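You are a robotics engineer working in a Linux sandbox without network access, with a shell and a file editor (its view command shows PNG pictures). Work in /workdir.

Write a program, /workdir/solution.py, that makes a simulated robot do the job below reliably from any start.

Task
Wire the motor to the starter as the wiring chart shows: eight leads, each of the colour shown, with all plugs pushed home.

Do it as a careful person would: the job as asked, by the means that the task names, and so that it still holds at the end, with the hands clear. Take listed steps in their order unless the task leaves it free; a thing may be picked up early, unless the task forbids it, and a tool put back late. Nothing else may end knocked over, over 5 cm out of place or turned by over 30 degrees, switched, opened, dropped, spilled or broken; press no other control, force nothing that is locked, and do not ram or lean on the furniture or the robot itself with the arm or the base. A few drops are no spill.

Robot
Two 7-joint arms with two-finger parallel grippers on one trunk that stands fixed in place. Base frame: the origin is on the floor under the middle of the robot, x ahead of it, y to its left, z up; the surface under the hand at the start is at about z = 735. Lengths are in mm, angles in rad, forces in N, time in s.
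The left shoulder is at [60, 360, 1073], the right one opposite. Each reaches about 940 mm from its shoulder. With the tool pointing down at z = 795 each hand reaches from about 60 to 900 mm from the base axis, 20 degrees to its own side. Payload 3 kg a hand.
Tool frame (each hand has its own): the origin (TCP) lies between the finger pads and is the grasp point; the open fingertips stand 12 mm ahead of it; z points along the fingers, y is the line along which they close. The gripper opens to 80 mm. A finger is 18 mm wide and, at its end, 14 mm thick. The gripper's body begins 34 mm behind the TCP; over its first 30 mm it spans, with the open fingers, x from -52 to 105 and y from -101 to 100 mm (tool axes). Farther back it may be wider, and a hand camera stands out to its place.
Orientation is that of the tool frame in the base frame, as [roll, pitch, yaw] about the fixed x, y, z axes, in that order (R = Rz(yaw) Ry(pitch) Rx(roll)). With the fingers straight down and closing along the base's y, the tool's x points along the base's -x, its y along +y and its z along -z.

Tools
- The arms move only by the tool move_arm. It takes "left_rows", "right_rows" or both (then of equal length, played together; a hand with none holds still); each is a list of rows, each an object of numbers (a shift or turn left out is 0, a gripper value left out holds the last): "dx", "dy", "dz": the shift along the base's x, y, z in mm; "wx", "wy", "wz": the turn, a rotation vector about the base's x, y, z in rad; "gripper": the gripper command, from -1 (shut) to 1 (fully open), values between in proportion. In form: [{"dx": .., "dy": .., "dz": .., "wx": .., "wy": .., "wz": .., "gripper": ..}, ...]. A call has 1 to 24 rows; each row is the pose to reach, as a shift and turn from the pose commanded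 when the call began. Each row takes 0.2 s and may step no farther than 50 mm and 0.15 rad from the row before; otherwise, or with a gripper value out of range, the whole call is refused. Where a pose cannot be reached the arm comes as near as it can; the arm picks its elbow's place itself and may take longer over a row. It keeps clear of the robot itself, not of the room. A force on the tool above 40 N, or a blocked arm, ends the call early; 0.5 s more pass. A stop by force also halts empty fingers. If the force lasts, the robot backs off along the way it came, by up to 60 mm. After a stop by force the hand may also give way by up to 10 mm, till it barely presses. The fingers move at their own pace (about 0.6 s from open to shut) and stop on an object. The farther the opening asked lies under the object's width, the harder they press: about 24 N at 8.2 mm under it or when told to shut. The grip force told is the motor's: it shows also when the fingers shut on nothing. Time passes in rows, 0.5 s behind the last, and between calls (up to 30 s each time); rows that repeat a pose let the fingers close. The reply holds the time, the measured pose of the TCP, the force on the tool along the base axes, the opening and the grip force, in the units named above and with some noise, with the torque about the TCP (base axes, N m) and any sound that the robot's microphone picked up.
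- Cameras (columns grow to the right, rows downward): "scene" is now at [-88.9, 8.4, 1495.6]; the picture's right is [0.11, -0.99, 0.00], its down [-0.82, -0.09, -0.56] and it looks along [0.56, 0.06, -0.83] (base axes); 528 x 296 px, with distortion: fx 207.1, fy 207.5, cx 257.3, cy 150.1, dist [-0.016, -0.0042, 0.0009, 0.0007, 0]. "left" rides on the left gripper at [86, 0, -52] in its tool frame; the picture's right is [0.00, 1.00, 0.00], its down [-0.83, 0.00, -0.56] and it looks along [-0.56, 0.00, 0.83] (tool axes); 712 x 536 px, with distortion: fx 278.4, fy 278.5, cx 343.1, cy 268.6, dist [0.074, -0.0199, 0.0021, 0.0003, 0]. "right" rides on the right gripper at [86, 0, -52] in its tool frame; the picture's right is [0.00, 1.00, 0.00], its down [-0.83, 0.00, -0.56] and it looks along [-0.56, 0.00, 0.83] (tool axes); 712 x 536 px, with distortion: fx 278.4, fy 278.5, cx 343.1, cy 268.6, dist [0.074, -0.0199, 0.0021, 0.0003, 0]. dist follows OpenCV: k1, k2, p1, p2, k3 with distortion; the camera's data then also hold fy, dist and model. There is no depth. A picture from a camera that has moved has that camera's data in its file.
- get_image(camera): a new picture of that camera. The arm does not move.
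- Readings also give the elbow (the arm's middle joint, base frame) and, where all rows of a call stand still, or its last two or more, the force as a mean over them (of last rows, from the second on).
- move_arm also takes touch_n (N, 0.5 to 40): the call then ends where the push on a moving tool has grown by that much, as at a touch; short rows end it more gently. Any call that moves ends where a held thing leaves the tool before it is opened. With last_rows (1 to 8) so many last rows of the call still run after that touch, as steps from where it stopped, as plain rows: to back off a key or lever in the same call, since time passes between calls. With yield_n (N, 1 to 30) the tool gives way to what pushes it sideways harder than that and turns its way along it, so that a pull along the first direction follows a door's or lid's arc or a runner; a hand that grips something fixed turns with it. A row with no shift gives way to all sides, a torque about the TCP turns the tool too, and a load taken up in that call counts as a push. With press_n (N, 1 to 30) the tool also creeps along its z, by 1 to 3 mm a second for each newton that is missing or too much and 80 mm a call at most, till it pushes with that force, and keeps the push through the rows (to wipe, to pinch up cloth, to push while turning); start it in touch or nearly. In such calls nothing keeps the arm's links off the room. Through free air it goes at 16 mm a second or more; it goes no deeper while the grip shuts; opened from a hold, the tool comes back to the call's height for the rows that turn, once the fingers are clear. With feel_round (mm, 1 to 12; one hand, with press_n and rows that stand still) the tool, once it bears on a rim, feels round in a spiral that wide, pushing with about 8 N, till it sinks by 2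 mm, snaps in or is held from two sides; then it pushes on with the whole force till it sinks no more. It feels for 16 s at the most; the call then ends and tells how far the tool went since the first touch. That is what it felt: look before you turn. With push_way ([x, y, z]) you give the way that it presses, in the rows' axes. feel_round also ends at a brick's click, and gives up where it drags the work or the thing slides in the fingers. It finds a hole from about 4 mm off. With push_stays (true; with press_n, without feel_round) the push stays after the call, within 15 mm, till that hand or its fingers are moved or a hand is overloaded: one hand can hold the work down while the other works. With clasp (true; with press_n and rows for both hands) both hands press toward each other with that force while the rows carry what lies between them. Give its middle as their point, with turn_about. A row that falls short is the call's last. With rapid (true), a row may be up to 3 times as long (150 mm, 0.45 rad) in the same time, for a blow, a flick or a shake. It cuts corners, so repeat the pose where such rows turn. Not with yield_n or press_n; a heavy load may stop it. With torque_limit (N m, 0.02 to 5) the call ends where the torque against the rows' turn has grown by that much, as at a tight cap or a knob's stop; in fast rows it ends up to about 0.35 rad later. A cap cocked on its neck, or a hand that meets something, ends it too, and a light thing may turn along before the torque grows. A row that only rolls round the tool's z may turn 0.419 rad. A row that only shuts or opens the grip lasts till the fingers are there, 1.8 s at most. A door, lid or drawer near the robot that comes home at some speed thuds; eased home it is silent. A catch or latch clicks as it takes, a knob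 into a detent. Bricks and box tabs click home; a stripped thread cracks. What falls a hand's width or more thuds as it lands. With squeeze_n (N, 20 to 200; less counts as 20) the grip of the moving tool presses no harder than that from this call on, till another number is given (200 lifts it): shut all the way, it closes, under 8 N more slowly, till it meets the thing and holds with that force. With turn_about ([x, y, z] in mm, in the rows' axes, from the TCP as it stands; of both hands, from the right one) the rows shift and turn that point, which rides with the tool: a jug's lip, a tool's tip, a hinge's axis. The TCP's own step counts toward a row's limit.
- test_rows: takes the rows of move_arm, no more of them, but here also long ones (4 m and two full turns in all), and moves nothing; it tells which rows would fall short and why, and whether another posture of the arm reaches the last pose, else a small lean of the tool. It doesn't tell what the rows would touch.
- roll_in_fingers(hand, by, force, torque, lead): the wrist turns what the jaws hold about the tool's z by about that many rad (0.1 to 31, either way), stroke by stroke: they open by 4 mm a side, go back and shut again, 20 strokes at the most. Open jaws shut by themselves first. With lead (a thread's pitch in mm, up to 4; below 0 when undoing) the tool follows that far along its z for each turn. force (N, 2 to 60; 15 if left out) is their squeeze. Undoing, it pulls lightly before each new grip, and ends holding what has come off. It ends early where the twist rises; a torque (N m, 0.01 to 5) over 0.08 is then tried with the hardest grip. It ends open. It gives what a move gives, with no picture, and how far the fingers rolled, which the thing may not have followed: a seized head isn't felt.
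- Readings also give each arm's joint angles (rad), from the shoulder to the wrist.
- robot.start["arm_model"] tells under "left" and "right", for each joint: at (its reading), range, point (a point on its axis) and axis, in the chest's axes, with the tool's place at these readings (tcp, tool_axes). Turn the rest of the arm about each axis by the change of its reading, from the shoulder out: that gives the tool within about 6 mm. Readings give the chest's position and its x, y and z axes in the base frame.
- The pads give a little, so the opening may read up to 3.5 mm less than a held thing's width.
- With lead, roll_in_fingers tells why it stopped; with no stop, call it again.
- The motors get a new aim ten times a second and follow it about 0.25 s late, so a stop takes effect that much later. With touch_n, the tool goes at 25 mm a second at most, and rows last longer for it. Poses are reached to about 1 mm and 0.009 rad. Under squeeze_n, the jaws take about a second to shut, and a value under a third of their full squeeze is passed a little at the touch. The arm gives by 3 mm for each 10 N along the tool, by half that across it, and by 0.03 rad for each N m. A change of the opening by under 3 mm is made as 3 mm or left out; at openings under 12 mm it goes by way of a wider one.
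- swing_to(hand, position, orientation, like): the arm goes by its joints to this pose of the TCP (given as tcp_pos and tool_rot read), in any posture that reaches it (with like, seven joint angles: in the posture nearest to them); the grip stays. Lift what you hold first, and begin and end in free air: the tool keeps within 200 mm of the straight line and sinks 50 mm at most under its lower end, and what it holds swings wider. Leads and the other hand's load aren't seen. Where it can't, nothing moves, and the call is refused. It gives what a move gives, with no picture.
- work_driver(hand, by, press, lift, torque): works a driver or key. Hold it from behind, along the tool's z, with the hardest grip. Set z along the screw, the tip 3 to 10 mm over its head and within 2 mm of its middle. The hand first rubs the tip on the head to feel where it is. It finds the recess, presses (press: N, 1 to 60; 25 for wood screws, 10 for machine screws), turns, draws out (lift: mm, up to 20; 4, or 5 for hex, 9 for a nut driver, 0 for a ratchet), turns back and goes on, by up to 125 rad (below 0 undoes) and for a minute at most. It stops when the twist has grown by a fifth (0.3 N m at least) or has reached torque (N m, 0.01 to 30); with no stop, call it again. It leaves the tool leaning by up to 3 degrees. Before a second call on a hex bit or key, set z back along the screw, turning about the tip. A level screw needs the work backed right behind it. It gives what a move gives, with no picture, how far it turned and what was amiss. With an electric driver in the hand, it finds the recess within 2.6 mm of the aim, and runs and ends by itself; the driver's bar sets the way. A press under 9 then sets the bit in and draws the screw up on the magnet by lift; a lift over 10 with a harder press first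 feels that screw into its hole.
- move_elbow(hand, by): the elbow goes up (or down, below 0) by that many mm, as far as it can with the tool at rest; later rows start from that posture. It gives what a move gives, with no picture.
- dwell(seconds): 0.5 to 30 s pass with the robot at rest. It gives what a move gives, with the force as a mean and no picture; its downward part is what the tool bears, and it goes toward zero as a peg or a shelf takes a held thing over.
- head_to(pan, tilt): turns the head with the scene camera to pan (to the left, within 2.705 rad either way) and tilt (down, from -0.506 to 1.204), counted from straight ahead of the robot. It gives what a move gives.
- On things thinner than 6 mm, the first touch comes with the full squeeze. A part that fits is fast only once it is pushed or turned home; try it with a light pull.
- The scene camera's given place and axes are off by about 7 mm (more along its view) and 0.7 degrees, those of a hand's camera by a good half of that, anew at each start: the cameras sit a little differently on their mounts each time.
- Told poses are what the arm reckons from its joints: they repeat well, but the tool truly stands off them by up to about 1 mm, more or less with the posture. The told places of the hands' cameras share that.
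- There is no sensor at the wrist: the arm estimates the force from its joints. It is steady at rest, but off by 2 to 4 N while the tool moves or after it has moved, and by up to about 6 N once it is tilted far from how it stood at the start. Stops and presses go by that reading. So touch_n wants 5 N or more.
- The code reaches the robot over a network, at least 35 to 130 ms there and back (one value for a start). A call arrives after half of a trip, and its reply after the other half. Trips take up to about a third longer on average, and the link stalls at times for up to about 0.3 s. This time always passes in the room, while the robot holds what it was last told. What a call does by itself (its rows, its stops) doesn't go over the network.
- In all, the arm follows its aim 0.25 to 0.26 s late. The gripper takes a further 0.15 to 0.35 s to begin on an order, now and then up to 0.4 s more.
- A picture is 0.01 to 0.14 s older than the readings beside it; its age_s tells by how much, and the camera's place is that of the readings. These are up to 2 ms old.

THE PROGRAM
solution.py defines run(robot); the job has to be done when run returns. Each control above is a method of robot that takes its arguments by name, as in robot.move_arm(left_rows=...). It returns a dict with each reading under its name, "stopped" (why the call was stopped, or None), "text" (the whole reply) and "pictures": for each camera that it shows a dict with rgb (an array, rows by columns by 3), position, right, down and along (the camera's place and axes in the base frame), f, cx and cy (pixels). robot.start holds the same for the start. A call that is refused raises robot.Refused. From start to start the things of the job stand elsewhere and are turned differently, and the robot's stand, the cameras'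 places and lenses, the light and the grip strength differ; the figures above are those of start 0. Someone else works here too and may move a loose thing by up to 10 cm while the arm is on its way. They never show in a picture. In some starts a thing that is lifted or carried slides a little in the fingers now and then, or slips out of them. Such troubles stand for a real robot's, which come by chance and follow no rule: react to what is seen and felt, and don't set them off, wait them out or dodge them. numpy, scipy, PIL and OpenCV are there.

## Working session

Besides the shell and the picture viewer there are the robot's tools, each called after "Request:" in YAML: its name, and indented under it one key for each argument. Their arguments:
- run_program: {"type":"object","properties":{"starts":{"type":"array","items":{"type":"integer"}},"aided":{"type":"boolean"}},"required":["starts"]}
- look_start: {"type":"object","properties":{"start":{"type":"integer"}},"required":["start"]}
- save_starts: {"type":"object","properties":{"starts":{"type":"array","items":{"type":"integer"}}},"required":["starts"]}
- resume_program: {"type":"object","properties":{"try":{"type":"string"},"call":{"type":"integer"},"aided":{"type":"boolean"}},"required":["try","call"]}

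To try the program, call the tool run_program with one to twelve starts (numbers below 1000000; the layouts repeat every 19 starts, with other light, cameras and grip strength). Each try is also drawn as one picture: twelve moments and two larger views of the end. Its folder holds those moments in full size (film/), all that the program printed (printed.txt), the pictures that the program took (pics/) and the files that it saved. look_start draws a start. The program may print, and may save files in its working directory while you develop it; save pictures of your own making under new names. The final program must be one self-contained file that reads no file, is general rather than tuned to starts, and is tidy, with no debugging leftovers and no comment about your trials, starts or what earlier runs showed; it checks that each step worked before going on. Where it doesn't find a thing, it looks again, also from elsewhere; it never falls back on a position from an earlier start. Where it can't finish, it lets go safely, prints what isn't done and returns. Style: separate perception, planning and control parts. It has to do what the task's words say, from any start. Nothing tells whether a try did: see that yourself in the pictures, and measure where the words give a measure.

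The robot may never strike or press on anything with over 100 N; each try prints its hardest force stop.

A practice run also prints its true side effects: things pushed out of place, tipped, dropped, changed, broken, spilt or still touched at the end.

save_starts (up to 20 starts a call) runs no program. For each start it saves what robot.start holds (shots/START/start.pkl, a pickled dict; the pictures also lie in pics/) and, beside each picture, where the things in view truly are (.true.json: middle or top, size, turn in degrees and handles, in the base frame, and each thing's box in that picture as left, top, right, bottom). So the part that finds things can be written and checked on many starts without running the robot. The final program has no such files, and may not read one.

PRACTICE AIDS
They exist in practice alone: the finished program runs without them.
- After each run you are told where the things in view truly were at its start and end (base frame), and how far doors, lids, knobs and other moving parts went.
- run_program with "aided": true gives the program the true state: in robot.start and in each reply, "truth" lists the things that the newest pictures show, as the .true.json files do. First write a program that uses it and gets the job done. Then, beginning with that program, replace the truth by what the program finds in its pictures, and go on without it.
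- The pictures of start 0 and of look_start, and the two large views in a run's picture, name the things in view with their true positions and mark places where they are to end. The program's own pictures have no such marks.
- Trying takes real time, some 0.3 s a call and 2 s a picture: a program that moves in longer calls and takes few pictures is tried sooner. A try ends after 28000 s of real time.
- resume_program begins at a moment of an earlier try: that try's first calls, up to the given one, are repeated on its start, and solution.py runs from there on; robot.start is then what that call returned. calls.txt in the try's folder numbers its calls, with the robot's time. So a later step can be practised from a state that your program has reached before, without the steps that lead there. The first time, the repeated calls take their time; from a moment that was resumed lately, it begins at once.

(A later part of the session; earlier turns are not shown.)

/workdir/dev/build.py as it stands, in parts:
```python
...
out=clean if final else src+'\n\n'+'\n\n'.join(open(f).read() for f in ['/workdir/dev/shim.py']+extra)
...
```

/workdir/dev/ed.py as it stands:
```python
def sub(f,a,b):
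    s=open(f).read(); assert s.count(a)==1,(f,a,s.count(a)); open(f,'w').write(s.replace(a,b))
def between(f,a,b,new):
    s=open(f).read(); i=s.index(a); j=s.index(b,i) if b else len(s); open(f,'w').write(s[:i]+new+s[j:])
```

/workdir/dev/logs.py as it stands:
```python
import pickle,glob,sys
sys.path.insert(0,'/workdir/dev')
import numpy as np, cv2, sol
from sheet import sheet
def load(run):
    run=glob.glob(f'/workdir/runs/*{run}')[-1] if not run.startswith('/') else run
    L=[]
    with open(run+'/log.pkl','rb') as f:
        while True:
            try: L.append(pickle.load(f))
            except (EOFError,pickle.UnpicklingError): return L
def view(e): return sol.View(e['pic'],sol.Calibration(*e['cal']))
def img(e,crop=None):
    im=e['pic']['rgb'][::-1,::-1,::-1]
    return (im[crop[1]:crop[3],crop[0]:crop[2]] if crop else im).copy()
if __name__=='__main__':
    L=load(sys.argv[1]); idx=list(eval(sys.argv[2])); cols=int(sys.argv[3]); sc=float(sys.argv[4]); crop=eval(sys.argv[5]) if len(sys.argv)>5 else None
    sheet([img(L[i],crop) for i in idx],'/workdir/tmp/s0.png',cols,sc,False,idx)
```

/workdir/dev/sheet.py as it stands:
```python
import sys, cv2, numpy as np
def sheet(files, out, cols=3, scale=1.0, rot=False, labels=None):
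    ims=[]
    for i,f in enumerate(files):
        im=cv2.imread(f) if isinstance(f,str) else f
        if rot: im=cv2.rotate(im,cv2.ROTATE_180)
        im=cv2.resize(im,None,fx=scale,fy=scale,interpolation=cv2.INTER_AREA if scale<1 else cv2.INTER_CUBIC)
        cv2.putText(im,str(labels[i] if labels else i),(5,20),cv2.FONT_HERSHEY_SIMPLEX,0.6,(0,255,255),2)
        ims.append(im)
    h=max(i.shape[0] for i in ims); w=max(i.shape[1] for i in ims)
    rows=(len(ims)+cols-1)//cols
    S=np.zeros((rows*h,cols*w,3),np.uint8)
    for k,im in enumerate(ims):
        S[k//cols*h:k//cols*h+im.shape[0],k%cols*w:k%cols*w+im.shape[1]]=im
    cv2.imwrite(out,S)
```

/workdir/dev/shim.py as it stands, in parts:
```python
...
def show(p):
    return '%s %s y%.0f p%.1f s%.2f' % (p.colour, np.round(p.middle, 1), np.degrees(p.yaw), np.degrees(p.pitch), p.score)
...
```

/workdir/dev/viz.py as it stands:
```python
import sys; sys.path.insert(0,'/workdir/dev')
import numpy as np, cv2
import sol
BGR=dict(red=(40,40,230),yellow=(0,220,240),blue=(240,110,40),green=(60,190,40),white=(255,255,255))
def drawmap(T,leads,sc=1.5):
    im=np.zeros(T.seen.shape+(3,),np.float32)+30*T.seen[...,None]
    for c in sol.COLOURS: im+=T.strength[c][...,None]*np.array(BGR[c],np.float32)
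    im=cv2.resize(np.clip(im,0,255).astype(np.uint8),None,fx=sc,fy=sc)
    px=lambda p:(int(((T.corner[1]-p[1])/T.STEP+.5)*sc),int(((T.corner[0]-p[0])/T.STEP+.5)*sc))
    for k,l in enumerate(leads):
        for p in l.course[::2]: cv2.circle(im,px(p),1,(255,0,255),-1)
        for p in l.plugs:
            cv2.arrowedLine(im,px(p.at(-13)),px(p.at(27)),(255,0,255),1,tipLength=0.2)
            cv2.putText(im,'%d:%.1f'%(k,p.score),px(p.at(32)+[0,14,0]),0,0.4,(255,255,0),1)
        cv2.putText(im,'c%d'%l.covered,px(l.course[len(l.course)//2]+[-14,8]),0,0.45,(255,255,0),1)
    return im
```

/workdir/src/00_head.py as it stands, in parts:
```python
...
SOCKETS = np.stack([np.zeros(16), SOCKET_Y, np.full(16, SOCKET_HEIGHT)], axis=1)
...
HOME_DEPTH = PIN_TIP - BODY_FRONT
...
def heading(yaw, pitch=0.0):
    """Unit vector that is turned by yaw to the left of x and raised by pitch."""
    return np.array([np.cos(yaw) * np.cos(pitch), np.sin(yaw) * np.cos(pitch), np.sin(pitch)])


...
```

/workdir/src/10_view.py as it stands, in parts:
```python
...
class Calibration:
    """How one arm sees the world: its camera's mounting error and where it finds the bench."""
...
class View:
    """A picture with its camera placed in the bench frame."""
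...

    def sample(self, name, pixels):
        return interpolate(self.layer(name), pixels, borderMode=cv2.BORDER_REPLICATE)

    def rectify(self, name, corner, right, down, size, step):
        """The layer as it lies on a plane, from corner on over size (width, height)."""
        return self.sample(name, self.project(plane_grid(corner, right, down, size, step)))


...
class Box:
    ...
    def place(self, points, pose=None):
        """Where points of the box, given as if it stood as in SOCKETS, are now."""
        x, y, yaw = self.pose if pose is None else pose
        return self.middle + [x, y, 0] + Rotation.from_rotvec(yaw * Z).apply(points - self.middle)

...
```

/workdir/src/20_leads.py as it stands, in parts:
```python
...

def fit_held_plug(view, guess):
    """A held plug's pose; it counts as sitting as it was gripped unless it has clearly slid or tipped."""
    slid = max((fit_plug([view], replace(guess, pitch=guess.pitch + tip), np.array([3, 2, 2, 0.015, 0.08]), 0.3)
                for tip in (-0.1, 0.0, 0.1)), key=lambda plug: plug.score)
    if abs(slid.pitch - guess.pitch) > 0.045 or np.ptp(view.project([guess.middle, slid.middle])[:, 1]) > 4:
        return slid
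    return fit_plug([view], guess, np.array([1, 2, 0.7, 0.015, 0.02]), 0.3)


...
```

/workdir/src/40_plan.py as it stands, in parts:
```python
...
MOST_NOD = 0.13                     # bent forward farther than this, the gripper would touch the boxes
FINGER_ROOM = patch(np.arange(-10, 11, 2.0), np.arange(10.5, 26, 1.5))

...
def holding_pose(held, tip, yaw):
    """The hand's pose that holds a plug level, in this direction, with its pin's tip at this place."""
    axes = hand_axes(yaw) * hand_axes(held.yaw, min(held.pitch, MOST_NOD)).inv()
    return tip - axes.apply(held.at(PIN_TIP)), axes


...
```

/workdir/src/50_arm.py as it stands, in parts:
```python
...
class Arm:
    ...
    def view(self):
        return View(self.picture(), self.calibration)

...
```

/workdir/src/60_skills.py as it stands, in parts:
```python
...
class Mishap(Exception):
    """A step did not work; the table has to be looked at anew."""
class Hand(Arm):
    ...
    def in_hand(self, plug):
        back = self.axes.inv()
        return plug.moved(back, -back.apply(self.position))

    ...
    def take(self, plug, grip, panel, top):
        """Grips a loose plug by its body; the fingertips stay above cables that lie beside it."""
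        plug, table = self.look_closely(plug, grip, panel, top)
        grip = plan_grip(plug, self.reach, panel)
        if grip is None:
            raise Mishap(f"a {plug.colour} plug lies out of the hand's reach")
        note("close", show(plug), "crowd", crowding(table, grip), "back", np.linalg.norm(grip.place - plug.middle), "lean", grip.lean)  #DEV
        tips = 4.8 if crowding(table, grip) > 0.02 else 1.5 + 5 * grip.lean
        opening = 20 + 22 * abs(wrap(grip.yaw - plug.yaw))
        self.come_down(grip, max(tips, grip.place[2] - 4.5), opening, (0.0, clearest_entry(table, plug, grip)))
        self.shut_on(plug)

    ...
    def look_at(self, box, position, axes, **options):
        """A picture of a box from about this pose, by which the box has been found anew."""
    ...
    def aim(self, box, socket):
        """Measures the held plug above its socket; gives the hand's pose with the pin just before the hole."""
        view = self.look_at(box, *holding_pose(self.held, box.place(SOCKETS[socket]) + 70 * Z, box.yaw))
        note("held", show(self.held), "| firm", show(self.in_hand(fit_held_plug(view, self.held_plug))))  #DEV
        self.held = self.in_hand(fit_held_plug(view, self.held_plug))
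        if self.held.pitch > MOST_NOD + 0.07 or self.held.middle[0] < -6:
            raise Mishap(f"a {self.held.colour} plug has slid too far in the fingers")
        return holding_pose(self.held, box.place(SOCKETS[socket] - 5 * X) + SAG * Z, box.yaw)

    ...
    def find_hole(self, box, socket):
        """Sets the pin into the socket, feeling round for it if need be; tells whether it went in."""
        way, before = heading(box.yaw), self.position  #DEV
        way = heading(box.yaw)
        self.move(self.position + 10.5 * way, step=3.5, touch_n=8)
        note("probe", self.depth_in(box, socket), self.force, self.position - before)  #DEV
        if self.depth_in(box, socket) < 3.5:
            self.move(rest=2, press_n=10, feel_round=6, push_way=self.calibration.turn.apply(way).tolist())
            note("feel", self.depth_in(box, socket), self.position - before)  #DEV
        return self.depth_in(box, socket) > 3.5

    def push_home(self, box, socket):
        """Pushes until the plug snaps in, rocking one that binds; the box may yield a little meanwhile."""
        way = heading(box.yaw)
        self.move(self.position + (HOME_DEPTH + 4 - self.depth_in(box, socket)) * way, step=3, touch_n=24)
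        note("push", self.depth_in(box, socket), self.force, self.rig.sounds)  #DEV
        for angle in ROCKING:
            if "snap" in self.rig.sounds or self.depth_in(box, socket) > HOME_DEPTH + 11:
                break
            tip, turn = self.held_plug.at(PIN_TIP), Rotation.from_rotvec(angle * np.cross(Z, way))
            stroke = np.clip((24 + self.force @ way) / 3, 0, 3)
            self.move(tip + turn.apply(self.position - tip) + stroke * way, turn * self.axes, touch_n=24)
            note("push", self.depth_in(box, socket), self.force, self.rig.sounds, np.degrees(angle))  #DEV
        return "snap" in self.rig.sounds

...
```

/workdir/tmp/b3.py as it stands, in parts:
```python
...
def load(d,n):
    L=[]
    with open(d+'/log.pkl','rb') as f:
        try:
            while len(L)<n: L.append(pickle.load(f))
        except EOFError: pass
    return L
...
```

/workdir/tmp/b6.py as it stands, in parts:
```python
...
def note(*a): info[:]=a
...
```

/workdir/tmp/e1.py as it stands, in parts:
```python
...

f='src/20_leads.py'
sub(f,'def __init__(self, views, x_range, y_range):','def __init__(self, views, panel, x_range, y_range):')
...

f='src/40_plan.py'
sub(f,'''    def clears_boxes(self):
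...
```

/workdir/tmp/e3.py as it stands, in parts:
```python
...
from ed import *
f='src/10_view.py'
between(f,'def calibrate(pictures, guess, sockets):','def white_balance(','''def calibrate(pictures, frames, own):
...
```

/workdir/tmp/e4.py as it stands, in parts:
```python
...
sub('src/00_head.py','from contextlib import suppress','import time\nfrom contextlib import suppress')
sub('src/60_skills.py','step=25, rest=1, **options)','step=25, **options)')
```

View /workdir/tmp/s0.png

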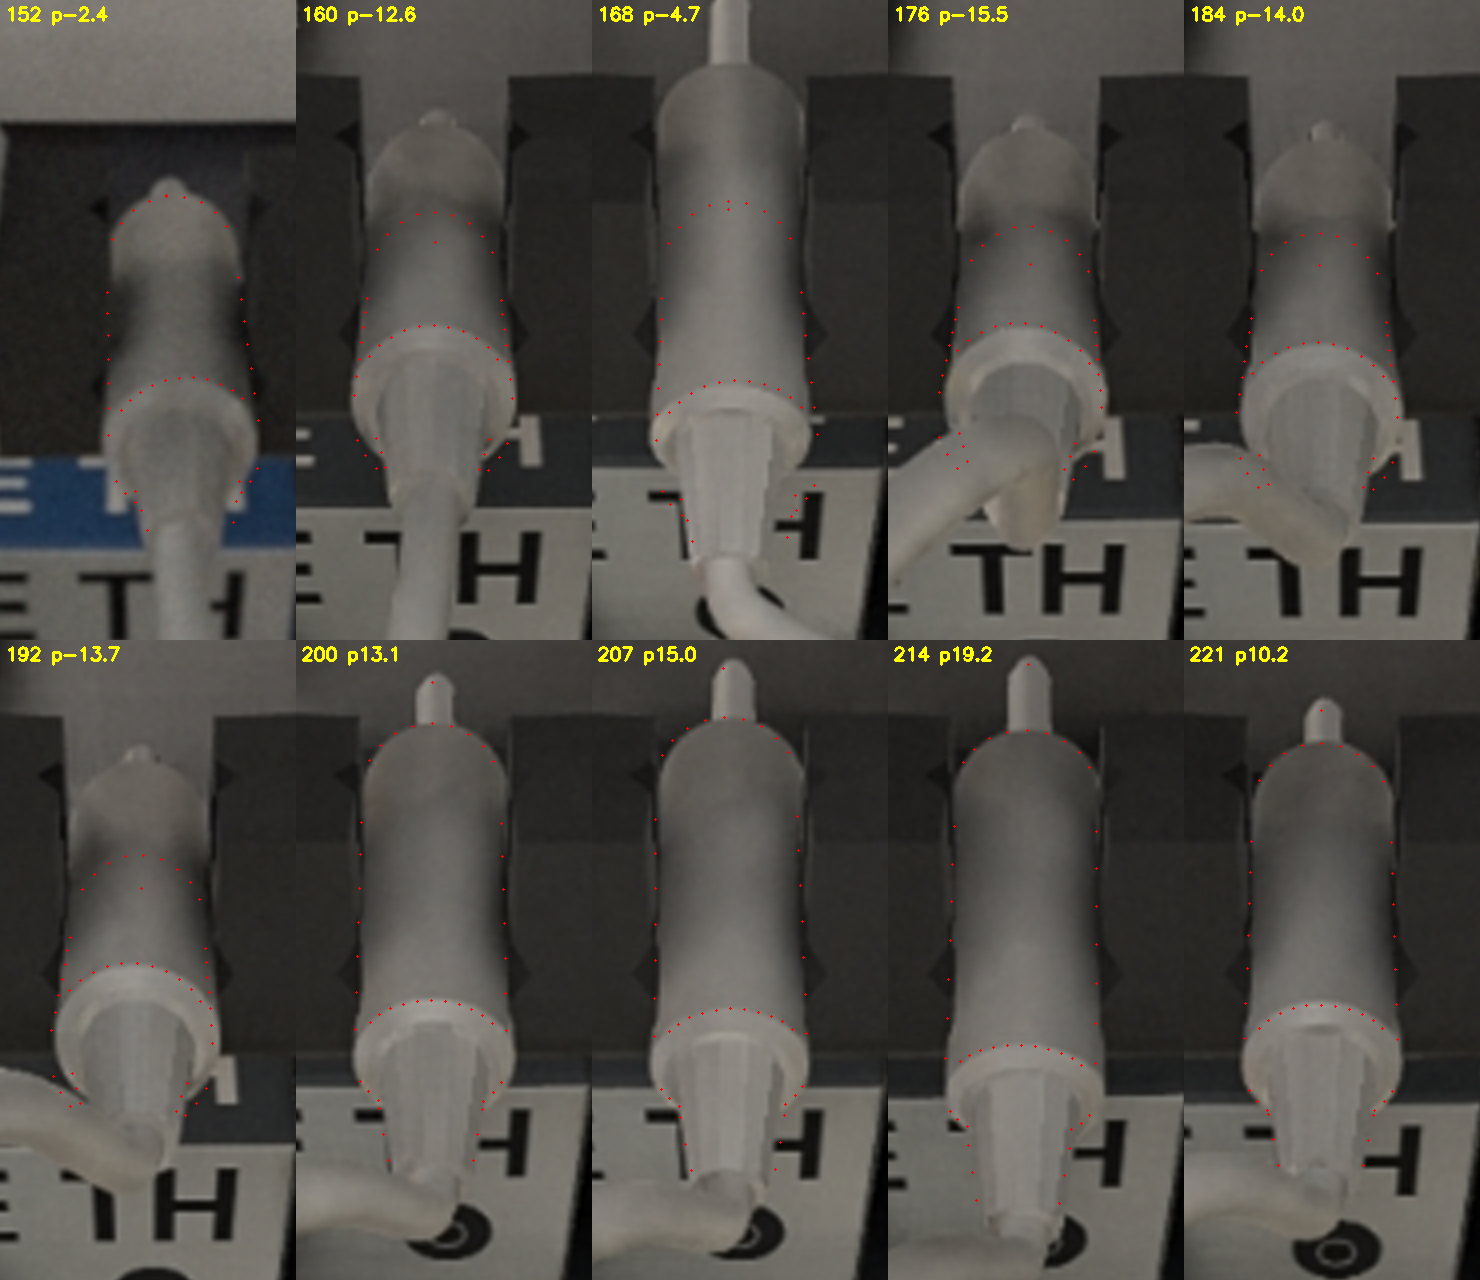

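```bash
cd /workdir && cat > tmp/b9.py <<'E'
import re,glob,sys,numpy as np
first=[];rest=[]
for d in sorted(glob.glob(f'runs/{sys.argv[1]}_start*')):
    L=[l for l in open(d+'/dev.txt').read().splitlines()]
    for i,l in enumerate(L):
        if l.startswith('held'):
            seg=[]
            for x in L[i+1:]:
                if x.startswith(('held','MISHAP','seated')): break
                seg.append(x)
            P=[(float(x.split()[1]),'snap' in x) for x in seg if x.startswith('push')]
            feel=[x.split()[1] for x in seg if x.startswith('feel')]
            stops=sum('its limit' in x for x in seg)
            pit=re.findall(r' p(\S+) s',l)
            if len(P)==1 and P[0][1] and not feel: first.append(P[0][0])
            else: print(d[9:],l.split()[1],pit,'feel',feel,[p for p,_ in P],P and P[-1][1],'STOPS'*stops)
    for i,l in enumerate(L):
        if 'its limit' in l and 'touch_n\': 24' not in l: print('   other stop',d,i,l[:200])
print(len(first),np.percentile(first,[0,5,50,95,100]))
E
python3 tmp/b9.py 021 | cut -c1-200; cat > tmp/b10.py <<'E'
exec(open('tmp/b3.py').read().split("def rows")[0])
L=load('runs/021_start7',22); c=Calibration(*L[17]['cal']); out=[]
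for z in (58,60,62):
    out.append(np.vstack([View(L[k]['pic'],c).rectify('rgb',np.array([100,260,z]),-Y,-X,(520,110),0.5)[:,:] for k in (0,17)][:1]))
cv2.imwrite('tmp/s0.png',np.vstack(out)[...,::-1].clip(0,255).astype(np.uint8))
E
python3 tmp/b10.py
```

```text
start10 yellow ['0.2', '0.7'] feel ['9.14'] [14.01] True 
start10 blue ['-0.1', '-0.7'] feel ['8.92'] [13.78] True 
start10 red ['0.0', '-0.0'] feel ['8.89'] [13.65] True 
start10 green ['-0.0', '-0.3'] feel ['8.55'] [13.91] True 
start12 red ['0.3', '-0.2'] feel ['8.65'] [13.6] True 
start12 white ['-3.4', '-2.8'] feel ['8.07'] [13.91] True 
start12 green ['0.0', '-0.4'] feel ['8.69'] [13.45] True 
start12 yellow ['0.0', '-0.2'] feel ['8.52'] [13.47] True 
start12 yellow ['-0.0', '-4.3'] feel ['6.45'] [11.81] True 
start13 blue ['0.1', '0.3'] feel ['8.59'] [13.27] True 
start13 blue ['0.0', '0.2'] feel ['8.11'] [12.66] True 
start13 yellow ['0.3', '1.0'] feel ['8.68'] [11.5, 11.47, 12.54] True 
start13 blue ['-0.2', '-3.2'] feel ['8.37'] [12.32] True 
start14 red ['-0.1', '-0.4'] feel ['9.00'] [13.78] True 
start14 white ['-4.7', '-1.5'] feel ['7.94'] [13.1] True 
start14 white ['-0.2', '-1.8'] feel ['8.30'] [14.42] True 
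start14 blue ['-8.0', '-7.4'] feel ['9.17'] [13.83] True 
start14 blue ['-0.1', '-2.5'] feel ['7.42'] [9.68, 12.08, 13.28, 14.6, 15.4, 16.91, 17.66, 18.56, 19.92, 20.89, 21.41, 21.91, 23.01] False 
start14 blue ['-3.1', '-2.4'] feel ['9.41'] [14.16] True 
start14 yellow ['-0.2', '-4.1'] feel ['8.73'] [13.18] True 
   other stop runs/021_start14 71 move ['left_rows'] [array([-81.5,  82.2,  13.3])] stopped in row 4 (left hand): the force on the tool passed its limit at 40 N (the readings 0 {'touch_n': 8} 92.80
   other stop runs/021_start14 488 move ['left_rows'] [array([-114.7,  369.8,   13. ])] stopped in row 6 (left hand): the force on the tool passed its limit at 40 N (the readings 0 {'touch_n': 10} 548
start15 red ['0.3', '0.4'] feel ['10.17'] [14.65] True 
start15 red ['0.2', '0.5'] feel ['9.14'] [13.58] True 
start15 yellow ['-5.9', '-6.9'] feel ['7.36'] [13.79] True 
start15 yellow ['0.1', '0.1'] feel ['10.60'] [16.51] True 
start15 blue ['0.0', '0.0'] feel ['8.84'] [13.5] True 
start15 white ['-0.2', '-0.8'] feel ['8.40'] [14.55] True 
start15 white ['0.2', '5.2'] feel ['0.10'] [] [] 
start15 white ['5.2', '-12.3'] feel ['4.81'] [11.48] True 
start16 yellow ['0.3', '0.3'] feel ['8.38'] [13.74] True 
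start16 blue ['-0.3', '0.1'] feel ['9.27'] [13.73] True 
start16 blue ['0.3', '-0.5'] feel ['8.80'] [13.67] True 
start16 white ['-4.1', '-17.3'] feel ['13.70'] [13.9, 15.28, 15.95, 16.53, 16.73, 16.9, 16.55, 16.75, 18.28, 18.98, 19.74, 20.03, 20.3] False 
start16 white ['-17.3', '-8.0'] feel [] [13.24, 14.94, 16.72, 18.52, 18.77, 18.9, 18.86, 18.84, 19.25, 19.73, 19.7, 19.78, 19.86] False 
start16 white ['6.8', '12.1'] feel [] [] [] 
start16 yellow ['-0.1', '4.4'] feel ['8.40'] [13.17] True 
start16 yellow ['-0.1', '0.0'] feel ['9.13'] [13.97] True 
start16 green ['-8.0', '-7.1'] feel ['8.98'] [13.32] True 
   other stop runs/021_start16 824 move ['right_rows'] [array([-186.7, -370. ,   14.1])] stopped in row 1 (right hand): the force on the tool passed its limit at 40 N (the reading 0 {} 930.50
start17 yellow ['-0.2', '0.2'] feel ['6.31'] [10.41, 10.52, 10.71, 10.71, 11.91, 12.75, 16.28, 16.42, 17.55, 19.23, 19.98, 20.11, 19.11] False 
start17 yellow ['0.2', '1.1'] feel [] [] [] 
start17 yellow ['-4.8', '-10.1'] feel ['7.64'] [10.54, 10.52, 10.52, 10.99, 11.0, 11.87, 14.19, 14.38] True 
start17 green ['0.2', '-0.2'] feel ['7.89'] [13.63] True 
start17 white ['-4.1', '-3.5'] feel ['7.82'] [13.38] True 
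start17 blue ['-0.0', '0.4'] feel ['8.65'] [14.07] True 
start17 red ['-3.6', '-3.4'] feel ['8.05'] [13.06] True 
start17 red ['-0.0', '-3.6'] feel ['8.05'] [13.69] True 
start17 yellow ['-0.1', '0.1'] feel ['8.99'] [14.27] True 
start17 yellow ['0.4', '0.5'] feel ['8.38'] [13.33] True 
start17 blue ['0.3', '2.5'] feel ['8.04'] [13.0] True 
start17 red ['-2.8', '-4.1'] feel ['7.43'] [12.96] True 
start18 blue ['0.2', '0.9'] feel ['8.39'] [13.34] True 
start18 green ['-0.0', '0.0'] feel ['9.78'] [14.01] True 
start18 yellow ['-0.2', '-0.2'] feel ['9.96'] [13.42, 15.6] True 
start2 blue ['-7.9', '-7.6'] feel ['8.99'] [13.53] True 
start2 blue ['-0.3', '0.7'] feel ['9.02'] [13.97] True 
start2 blue ['-0.3', '-0.2'] feel ['9.47'] [14.0] True 
start2 yellow ['-3.0', '-2.8'] feel ['8.95'] [10.24, 10.24, 11.35, 12.03, 12.63, 16.42] True 
start2 green ['0.2', '0.4'] feel ['9.03'] [13.99] True 
start2 green ['0.0', '0.4'] feel ['8.47'] [13.4] True 
start2 white ['-0.1', '-12.6'] feel ['7.39'] [12.99, 14.18, 15.28, 16.16, 18.17, 19.79, 20.49, 21.46, 23.38, 23.89, 24.28, 24.36, 24.61] False 
start2 white ['-12.6', '-22.6'] feel [] [15.8, 15.8, 15.99, 16.04, 16.07, 15.89, 15.39, 15.66, 16.15, 16.37, 16.4, 16.4, 15.93] False STOPSSTOPS
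start2 white ['5.6', '-4.7'] feel ['2.89'] [] [] 
start2 white ['-4.7', '-3.7'] feel ['9.39'] [12.62, 13.59, 14.57, 14.56, 14.56, 14.0, 13.37, 13.47, 14.6, 15.38, 15.96, 15.86, 14.86] False 
start2 white ['0.1', '-15.5'] feel ['1.99'] [] [] 
start2 white ['-15.5', '-29.3'] feel [] [14.63, 15.19, 16.19, 17.57, 17.56, 17.34, 16.81, 16.81, 17.28, 17.39, 17.49, 17.49, 17.36] False 
start2 white ['-0.2', '-14.0'] feel ['1.42'] [] [] 
start2 white ['-14.0', '-27.3'] feel [] [13.33, 16.85, 17.83, 18.11, 18.3, 18.7, 18.28, 18.51, 18.97, 19.35, 19.43, 19.43, 18.97] False 
start2 white ['0.1', '-13.7'] feel ['4.37'] [13.8, 15.4, 16.6, 17.39, 17.39, 17.82, 17.89, 17.69, 18.77, 19.23, 19.56, 19.56, 18.98] False 
start2 white ['-13.7', '-17.8'] feel [] [15.28, 15.42, 15.4, 15.4, 15.4, 15.14, 14.65, 14.75, 15.35, 15.56, 15.67, 15.68, 15.78] False 
start2 white ['6.6', '13.1'] feel [] [] [] 
start2 white ['10.5', '15.0'] feel [] [] [] 
start2 white ['8.7', '19.2'] feel [] [] [] 
start7 red ['-0.1', '-0.4'] feel ['8.96'] [13.62] True 
start7 blue ['0.0', '0.1'] feel ['9.00'] [14.11] True 
start8 white ['-0.5', '-0.7'] feel ['8.71'] [13.34] True 
start8 green ['0.1', '-0.3'] feel ['8.35'] [13.28] True 
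start8 yellow ['-0.0', '-5.0'] feel ['8.33'] [14.2] True 
start8 yellow ['-0.0', '0.4'] feel ['9.01'] [13.67] True 
120 [11.5   13.036 13.7   15.222 15.79 ]
```

View /workdir/tmp/s0.png

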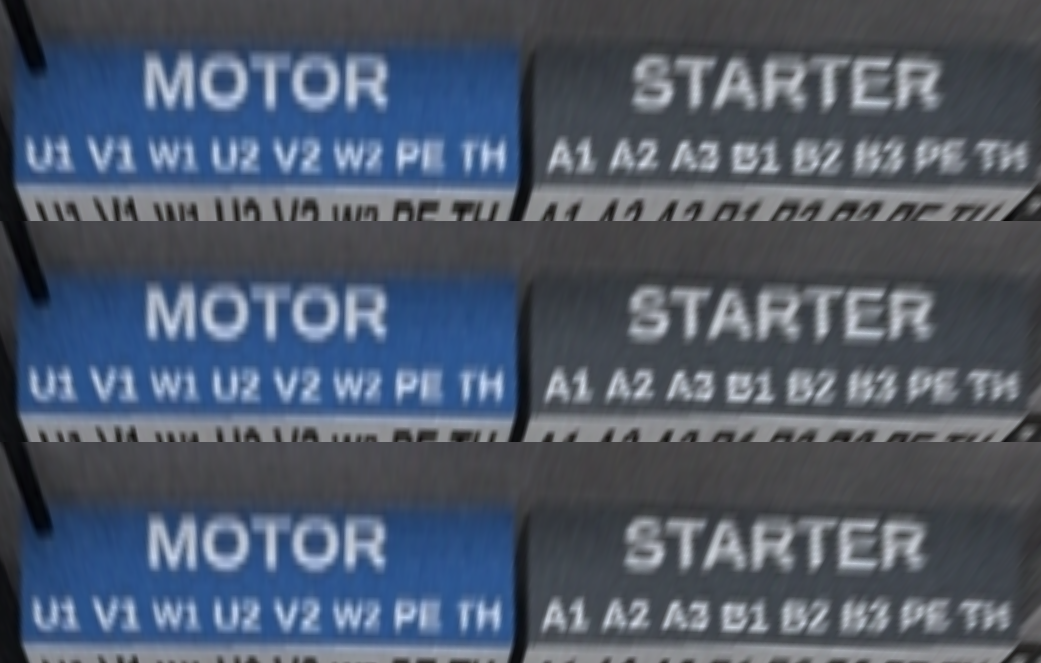

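```bash
cd /workdir && cat > tmp/b11.py <<'E'
import re,glob,sys,numpy as np
np.set_printoptions(precision=1,suppress=True,linewidth=200)
num=lambda s:np.array([float(x) for x in re.findall(r'-?\d+\.?\d*',s)])
for d in sorted(glob.glob(f'runs/{sys.argv[1]}_start*')):
    L=[l for l in open(d+'/dev.txt').read().splitlines()]
    res={'left':[],'right':[]}; n={'left':0,'right':0}
    for i,l in enumerate(L):
        if l.startswith('probe'):
            arm='left' if 'left_rows' in L[i-1] else 'right'; n[arm]+=1
            if L[i+2].startswith('feel'):
                f=num(L[i+2]); 
                if f[0]>5: res[arm].append(f[2:4])
    for a in res:
        if n[a]: print(d[9:],a[0],f'{len(res[a])}/{n[a]}',' '.join(f'({y:.1f},{z:.1f})' for y,z in res[a]))
E
python3 tmp/b11.py 021
```

```text
start10 l 3/14 (0.9,0.1) (1.1,-0.2) (1.1,-1.0)
start10 r 1/2 (0.7,-1.2)
start12 l 5/12 (0.1,-0.5) (-0.6,0.2) (0.1,-0.1) (-1.3,0.2) (-0.5,0.9)
start12 r 0/4 
start13 l 2/11 (0.2,0.0) (0.3,-1.4)
start13 r 2/5 (-0.1,1.1) (-0.3,0.8)
start14 l 6/14 (1.3,-0.7) (1.0,0.4) (0.1,-1.3) (-1.1,0.8) (1.5,0.2) (0.8,0.4)
start14 r 1/3 (-0.9,1.8)
start15 l 3/10 (-0.4,-0.1) (-0.3,0.1) (-0.1,0.4)
start15 r 3/7 (0.4,1.0) (-0.2,-0.1) (0.5,1.6)
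start16 l 4/10 (0.4,0.0) (0.8,1.3) (0.7,1.3) (-0.1,1.9)
start16 r 3/8 (-0.6,-0.2) (-3.1,10.1) (0.1,0.9)
start17 l 5/9 (-0.0,-2.3) (-0.2,-3.0) (1.0,-1.4) (0.5,-1.4) (0.3,-1.0)
start17 r 6/8 (-0.2,1.1) (-0.4,3.8) (1.0,1.7) (1.6,-0.1) (-0.4,1.5) (-0.5,0.5)
start18 l 1/9 (0.5,-0.1)
start18 r 2/7 (-0.5,-0.4) (-0.5,2.3)
start2 l 3/8 (1.2,0.8) (0.1,0.5) (-0.1,0.8)
start2 r 5/18 (0.7,1.9) (0.7,-2.5) (0.0,0.7) (-0.9,-5.9) (-0.7,7.5)
start7 l 1/9 (0.1,0.2)
start7 r 1/8 (0.4,2.0)
start8 l 2/11 (-0.8,2.0) (0.2,-0.9)
start8 r 2/5 (0.3,1.5) (0.1,2.1)
```

```bash
cd /workdir && cat > tmp/e5.py <<'E'
import sys; sys.path.insert(0,'dev')
from ed import *
f='src/10_view.py'
sub(f,'''    def sample(self, name, pixels):''','''    def dim_to(self, other, name):
        """Lowers a layer to its values in another picture, so that what rides with the camera stands out."""
        self._layers[name] = np.minimum(self.layer(name), other.layer(name))

    def sample(self, name, pixels):''')
f='src/20_leads.py'
sub(f,'''def fit_held_plug(view, guess):
    """A held plug's pose; it counts as sitting as it was gripped unless it has clearly slid or tipped."""
''','''def fit_held_plug(view, earlier, guess):
    """A held plug's pose, seen before two backgrounds; it sits as gripped unless it has clearly slid or tipped."""
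    for layer in (guess.colour, "light"):
        view.dim_to(earlier, layer)
''')
f='src/60_skills.py'
between(f,'        view = self.look_at(box, *holding_pose(self.held','        return holding_pose(self.held, box.place(SOCKETS[socket] - 5','''        earlier, view = (self.look_at(box, *holding_pose(self.held, box.place(SOCKETS[socket] + tip), box.yaw))
                         for tip in ([-15, 0, 75], [-5, 0, 54]))
        was = self.held  #DEV
        self.held = self.in_hand(fit_held_plug(view, earlier, self.held_plug))
        note("held", show(was), "| firm", show(self.held))  #DEV
        if not -MOST_LEAN < self.held.pitch < MOST_NOD + 0.07 or self.held.middle[0] < -4:
            raise Mishap(f"a {self.held.colour} plug has slid too far in the fingers")
''')
sub(f,'''        way, before = heading(box.yaw), self.position  #DEV
''','''        before = self.position  #DEV
''')
sub(f,'> HOME_DEPTH + 11:','> HOME_DEPTH + 4.5:')
sub(f,'else 1.5 + 5 * grip.lean','else 2.2 + 5 * grip.lean')
sub('src/40_plan.py','''FINGER_ROOM''' + ''' = patch''','''MOST_LEAN = 0.28                    # and leaning back farther than this, the fingertips would
FINGER_ROOM = patch''')
E
python3 tmp/e5.py; python3 dev/build.py; grep -n "def aim" -A14 src/60_skills.py; python3 dev/ctx.py 021_start15 150 160 | head -5; grep -n "MISHAP" -B2 runs/021_start15/dev.txt runs/021_start10/dev.txt runs/021_start12/dev.txt runs/021_start14/dev.txt runs/021_start16/dev.txt runs/021_start7/dev.txt| sed 's/array//g' | cut -c1-200
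```

```text
130:    def aim(self, box, socket):
131-        """Measures the held plug above its socket; gives the hand's pose with the pin just before the hole."""
132-        earlier, view = (self.look_at(box, *holding_pose(self.held, box.place(SOCKETS[socket] + tip), box.yaw))
133-                         for tip in ([-15, 0, 75], [-5, 0, 54]))
134-        was = self.held  #DEV
135-        self.held = self.in_hand(fit_held_plug(view, earlier, self.held_plug))
136-        note("held", show(was), "| firm", show(self.held))  #DEV
137-        if not -MOST_LEAN < self.held.pitch < MOST_NOD + 0.07 or self.held.middle[0] < -4:
138-            raise Mishap(f"a {self.held.colour} plug has slid too far in the fingers")
139-        return holding_pose(self.held, box.place(SOCKETS[socket] - 5 * X) + SAG * Z, box.yaw)
140-
141-    def depth_in(self, box, socket):
142-        return (self.held_plug.at(PIN_TIP) - box.place(SOCKETS[socket])) @ heading(box.yaw)
143-
144-    def find_hole(self, box, socket):
PIC 150 left t 837.90
PIC 151 right t 837.90
PIC 152 left t 840.10
PIC 153 right t 840.10
SURVEY np.int640 np.int641 np.int642 np.int643 np.int644 np.int645 np.int648 np.int649 np.int6410 np.int6411 np.int6412 np.int6413 np.int6415 green 2 
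runs/021_start15/dev.txt-710-shut 11.20 22.00
runs/021_start15/dev.txt-711-move ['left_rows'] [([-163.7,   44.1,  103.1])]  0 {} 830.10
runs/021_start15/dev.txt:712:MISHAP a white plug left the fingers
--
runs/021_start10/dev.txt-743-move ['right_rows'] [([-141.1,    3.9,  450.2])]  0 {} 865.50
runs/021_start10/dev.txt-744-move ['right_rows'] [([-141.3,    4.7,  449.1])]  0 {} 866.30
runs/021_start10/dev.txt:745:MISHAP the right hand did not get where it was sent
--
runs/021_start12/dev.txt-685-down [-49.6   6.1  -0. ] [-49.6   5.5   1.1]
runs/021_start12/dev.txt-686-move ['left_rows'] [([-131.6,  360.2,   35.1])]  0 {} 776.20
runs/021_start12/dev.txt:687:MISHAP something is in the fingers' way
--
runs/021_start14/dev.txt-490-move ['left_rows'] [([-114.8,  369.8,   13. ])]  0 {} 550.50
runs/021_start14/dev.txt-491-shut 4.30 30.70
runs/021_start14/dev.txt:492:MISHAP the fingers missed a red plug
--
runs/021_start16/dev.txt-679-move ['right_rows'] [([ -30.4, -231.6,   50. ])]  0 {} 761.20
runs/021_start16/dev.txt-680-move ['right_rows'] [([ -39.8, -232.8,   89.9])]  0 {} 762.40
runs/021_start16/dev.txt:681:MISHAP a white plug does not go into its socket
--
runs/021_start16/dev.txt-757-box 8 [ 2.  -0.3] 0.05
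runs/021_start16/dev.txt-758-held white [ 2.6  0.  -7.2] y0 p6.8 s0.85 | firm white [ 3.7  0.3 -8.6] y-0 p12.1 s0.98
runs/021_start16/dev.txt:759:MISHAP a white plug has slid too far in the fingers
--
runs/021_start16/dev.txt-825-move ['right_rows'] [([-186.7, -370. ,   14.1])] stopped in row 1 (right hand): the force on the tool passed its limit at 40 N (the reading 0 {} 930.50
runs/021_start16/dev.txt-826-shut 14.40 0.10
runs/021_start16/dev.txt:827:MISHAP the fingers missed a yellow plug
--
runs/021_start16/dev.txt-982-shut 11.00 29.20
runs/021_start16/dev.txt-983-move ['left_rows'] [([-191.6,   57.2,   71. ])] stopped in row 5 (left hand): the held thing left the tool; the commanded pose is now the  0 {} 1119.60
runs/021_start16/dev.txt:984:MISHAP a green plug left the fingers
--
runs/021_start7/dev.txt-645-move ['right_rows'] [([ -48.9, -321. ,   43.2])]  0 {} 736.50
runs/021_start7/dev.txt-646-move ['right_rows'] [([ -46.8, -301.4,  155.3])] stopped in row 5 (right hand): the held thing left the tool; the commanded pose is now the 0 {} 738.00
runs/021_start7/dev.txt:647:MISHAP a red plug left the fingers
```

```bash
cd /workdir && cat dev/last.py; python3 dev/last.py 1 021_start15:-1 021_start15:-5 021_start15:-9 021_start15:-13 2>&1 | tail -3; ls runs/021_start15/film
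```

```text
from surv import *
ims=[];lab=[]
for a in sys.argv[2:]:
    run,_,i=a.partition(':'); L=load(run); S=surveys(run); pics,pl=S[int(i or -1)]
    views=[view(L[k]) for k in pics]; sc=float(sys.argv[1])
    W=(("red", 0, 8), ("yellow", 1, 9), ("blue", 2, 10), ("yellow", 3, 12), ("blue", 4, 13), ("red", 5, 11), ("green", 6, 14), ("white", 7, 15))
    T=sol.TableMap(views,(-400,0),(-660,660)); leads=all_leads(T,sol.find_table_top(views),pl)
    ims+=[ortho(views,1/sc),drawmap(T,leads,1.5*sc)[:int(370*sc)]]; lab+=[a,'']
sheet(ims,'/workdir/tmp/s0.png',2,1,False,lab)
  File "/workdir/dev/last.py", line 7, in <module>
    T=sol.TableMap(views,(-400,0),(-660,660)); leads=all_leads(T,sol.find_table_top(views),pl)
TypeError: TableMap.__init__() missing 1 required positional argument: 'y_range'
00_0s.png
01_43s.png
02_91s.png
03_120s.png
04_169s.png
05_235s.png
06_333s.png
07_456s.png
08_630s.png
09_744s.png
10_886s.png
11_1032s.png
```

```bash
cd /workdir && cat dev/surv.py; cat > dev/end.py <<'E'
"""ortho pictures of the table from the last overview + the final check pictures"""
import sys; sys.path.insert(0,'/workdir/dev')
from logs import *
E
sed -n 700,800p runs/021_start15/dev.txt | grep -v "^move\|^PIC" | sed 's/array//g; s/np.int64//g' | cut -c1-170
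```

```text
# python3 dev/surv.py run "indices of surveys" cols scale [map]
from logs import *
from viz import drawmap
import re
def surveys(run):
    out=[]; pics=[]
    for l in open(glob.glob(f'/workdir/runs/*{run}')[-1]+'/dev.txt'):
        if l.startswith('PIC'): pics.append(int(l.split()[1]))
        if l.startswith('SURVEY'): out.append((pics[-4:],eval(re.search(r'\[.*?\]',l)[0])))
    return out
WIRES=[sol.Wire(*r) for r in (("red", 0, 8), ("yellow", 1, 9), ("blue", 2, 10), ("yellow", 3, 12), ("blue", 4, 13), ("red", 5, 11), ("green", 6, 14), ("white", 7, 15))]
def all_leads(T,top,pl):
    P=sol.Planner(WIRES,[],top); P.plugged=set(pl)
    return [l for c in sol.COLOURS for l in sol.find_leads(T,top,c,*P.sockets_for(c))]
def ortho(views,step=1.0,x=(-350,20),y=(-660,660)):
    grid=sol.plane_grid(np.array([x[1],y[1],5.]),-sol.Y,-sol.X,(y[1]-y[0],x[1]-x[0]),step)
    d=[np.where(v.shows(grid),np.linalg.norm(grid-v.origin,axis=2),1e9) for v in views]; n=np.argmin(d,0)
    im=np.choose(n[...,None],[v.sample('rgb',v.project(grid)) for v in views]); im[np.min(d,0)>1e8]=0
    return np.clip(im*1.15,0,255).astype(np.uint8)[...,::-1].copy()
if __name__=='__main__':
    run=sys.argv[1]; L=load(run); S=surveys(run); idx=list(eval(sys.argv[2])); ims=[]
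    for i in idx:
        views=[view(L[k]) for k in S[i][0]]
        ims.append(ortho(views,1/float(sys.argv[4])))
        if len(sys.argv)>5:
            T=sol.TableMap(views,(-400,0),(-660,660)); ims.append(drawmap(T,all_leads(T,sol.find_table_top(views),S[i][1]),1.5*float(sys.argv[4])))
    sheet(ims,'/workdir/tmp/s0.png',int(sys.argv[3]),1,False,[i for i in idx for _ in range(1+(len(sys.argv)>5))])
down 0.00 [ 0.7 -0.4  1.8]
down [ -4.7 -39.7  -0. ] [ -5.  -40.1  -0.1]
shut 11.20 22.00
MISHAP a white plug left the fingers
SURVEY [(0), (1), (2), (3), (4), (5), (8), (9), (10), (11), (12), (13), (15)] [('green', 2, 0.0), ('white', 1, 6.0)]
STEP 1 white [-159.    64.5    6. ] y90 p0.0 s1.17 -> 7 [] cost 2.20
close white [-160.4   63.3    6. ] y90 p-0.0 s0.82 crowd 0.27 back 3.00 lean 0.00
down 0.00 [1.7 0.6 4.2]
down [ -0.2 -30.   -0. ] [ -0.2 -29.1   0.6]
shut 10.80 22.10
box 0 [-0.1 -0.1] 0.03
held white [  3.9   0.  -11. ] y0 p0.2 s0.82 | firm white [ 8.8 -0.1 -9.8] y0 p5.2 s0.82
probe -4.25 [ 0.7 -0.2  1.1] [ 0.5 -0.2  0.2]
feel 0.10 [ 4.9 -6.  -1.3]
box 0 [0.4 0.1] 0.17
held white [ 8.8 -0.1 -9.8] y0 p5.2 s0.82 | firm white [  7.2  -0.2 -10.1] y1 p-12.3 s0.77
probe -4.34 [1.  1.  1.9] [0.5 0.2 0. ]
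feel 4.81 [ 9.7 -0.3  1.2]
push 11.48 [ 4.1 -0.   0.6] heard: snap
box 0 [ 1.  -0.2] 0.44
seated 7 white [-13.1  21.9  34. ] y0 p-0.0 s0.99 out 0.73
SURVEY [(0), (1), (2), (3), (4), (5), (7), (8), (9), (10), (11), (12), (13), (15)] [('green', 2, 0.0)]
STEP 1 green [-58.5 442.5   6. ] y-7 p0.0 s1.14 -> 6 [([-80.,  52., 140.])] cost 0.64
close green [-64.1 443.5   6. ] y-9 p-0.0 s0.67 crowd 0.00 back 3.00 lean 0.00
down 0.00 [ 0.6  0.3 -0. ]
shut 10.80 22.00
```

View /workdir/runs/021_start15/film.png

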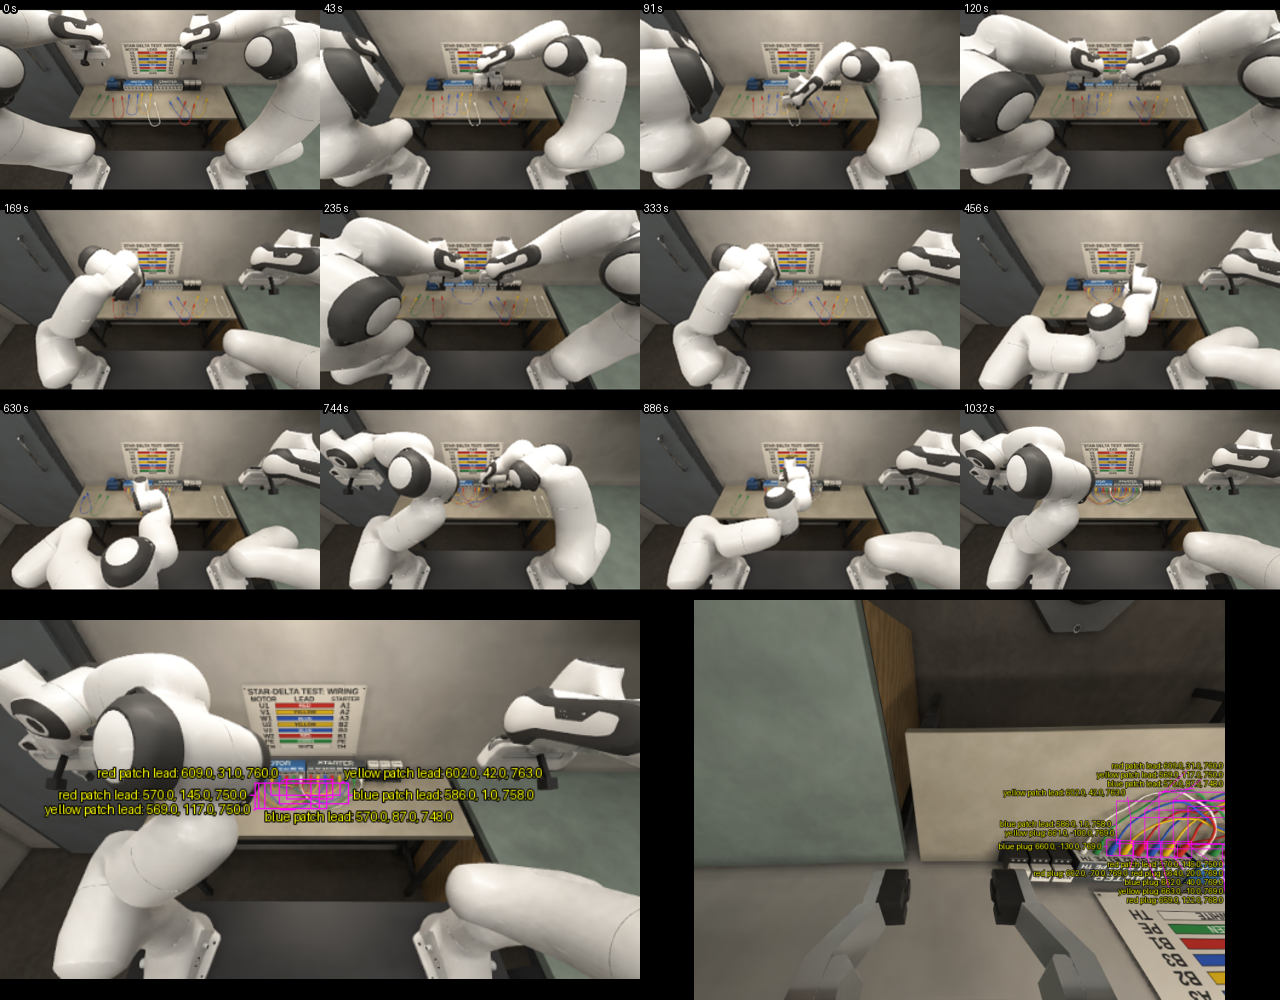

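```bash
cd /workdir && grep -n "^seated" runs/021_start15/dev.txt | tail -16 | cut -c1-120; grep "^seated 5 " -B2 runs/021_start15/dev.txt | cut -c1-100; python3 - <<'E'
import sys; sys.path.insert(0,'dev')
from logs import *
np.set_printoptions(precision=1,suppress=True)
L=load('021_start15')
for e in L[-16:]:
    print([(t['name'][0],*map(int,t['centre']),int(t['yaw']),t['tilt']) for t in e['truth'] if t['name'].endswith('plug') and abs(t['centre'][1]-e['pos'][1]-40)<20])
sheet([img(L[i],(130,0,610,330)) for i in (-11,-10,-4,-7)],'tmp/s0.png',2,1.5,False,[5,6,12,9])
E
```

```text
858:seated 0 red [-14.1 231.5  34. ] y1 p0.2 s0.76 out -0.23
862:seated 1 yellow [-13.3 201.3  34.1] y0 p0.2 s0.70 out -0.64
866:seated 2 blue [-13.3 171.4  34.1] y1 p0.3 s0.68 out -0.13
870:seated 3 yellow [-12.6 141.5  34. ] y0 p-0.0 s0.70 out -0.66
874:seated 4 blue [-13.2 111.6  34.1] y1 p0.2 s0.70 out -0.20
878:seated 5 red [-13.7  81.4  34.1] y1 p0.3 s0.66 out 0.90
882:seated 6 green [-12.5  51.3  34.1] y0 p0.3 s0.67 out -0.39
886:seated 7 white [-13.2  21.2  34. ] y0 p0.0 s1.00 out 0.93
890:seated 8 red [ -9.6 -20.6  34.1] y-2 p0.3 s0.70 out -0.08
897:seated 9 yellow [-10.3 -50.1  34. ] y-1 p0.1 s0.65 out -0.45
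901:seated 10 blue [-11.5 -80.1  34.1] y-1 p0.2 s0.64 out 0.19
905:seated 11 red [ -11.7 -110.2   34. ] y-1 p0.1 s0.70 out -0.04
909:seated 12 yellow [ -12.1 -140.6   34. ] y-1 p0.1 s0.67 out -0.58
913:seated 13 blue [ -13.3 -170.2   34.1] y-2 p0.2 s0.64 out 0.02
917:seated 14 green [ -13.8 -200.3   34.1] y-1 p0.3 s0.63 out -0.08
921:seated 15 white [ -15.5 -230.6   34. ] y-1 p-0.0 s0.95 out 0.82
PIC 103 left t 565.40
box 0 [ 0.2 -0. ] 0.04
seated 5 red [-13.7  82.   34. ] y-0 p0.2 s0.74 out -0.21
--
PIC 180 left t 1003.60
box 0 [ 1.1 -0.5] 0.45
seated 5 red [-13.7  81.4  34.1] y1 p0.3 s0.66 out 0.90
[('r', 659, 272, 769, 91, 90)]
[('y', 659, 242, 769, 91, 90)]
[('b', 660, 212, 769, 91, 90)]
[('y', 660, 182, 769, 90, 90)]
[('b', 660, 152, 769, 91, 90)]
[]
[]
[]
[('r', 664, 20, 769, 88, 90)]
[('y', 663, -10, 769, 88, 91)]
[('b', 662, -40, 769, 88, 90)]
[('r', 662, -70, 769, 89, 90)]
[('y', 661, -100, 769, -91, 90)]
[('b', 660, -130, 769, 88, 90)]
[]
[]
```

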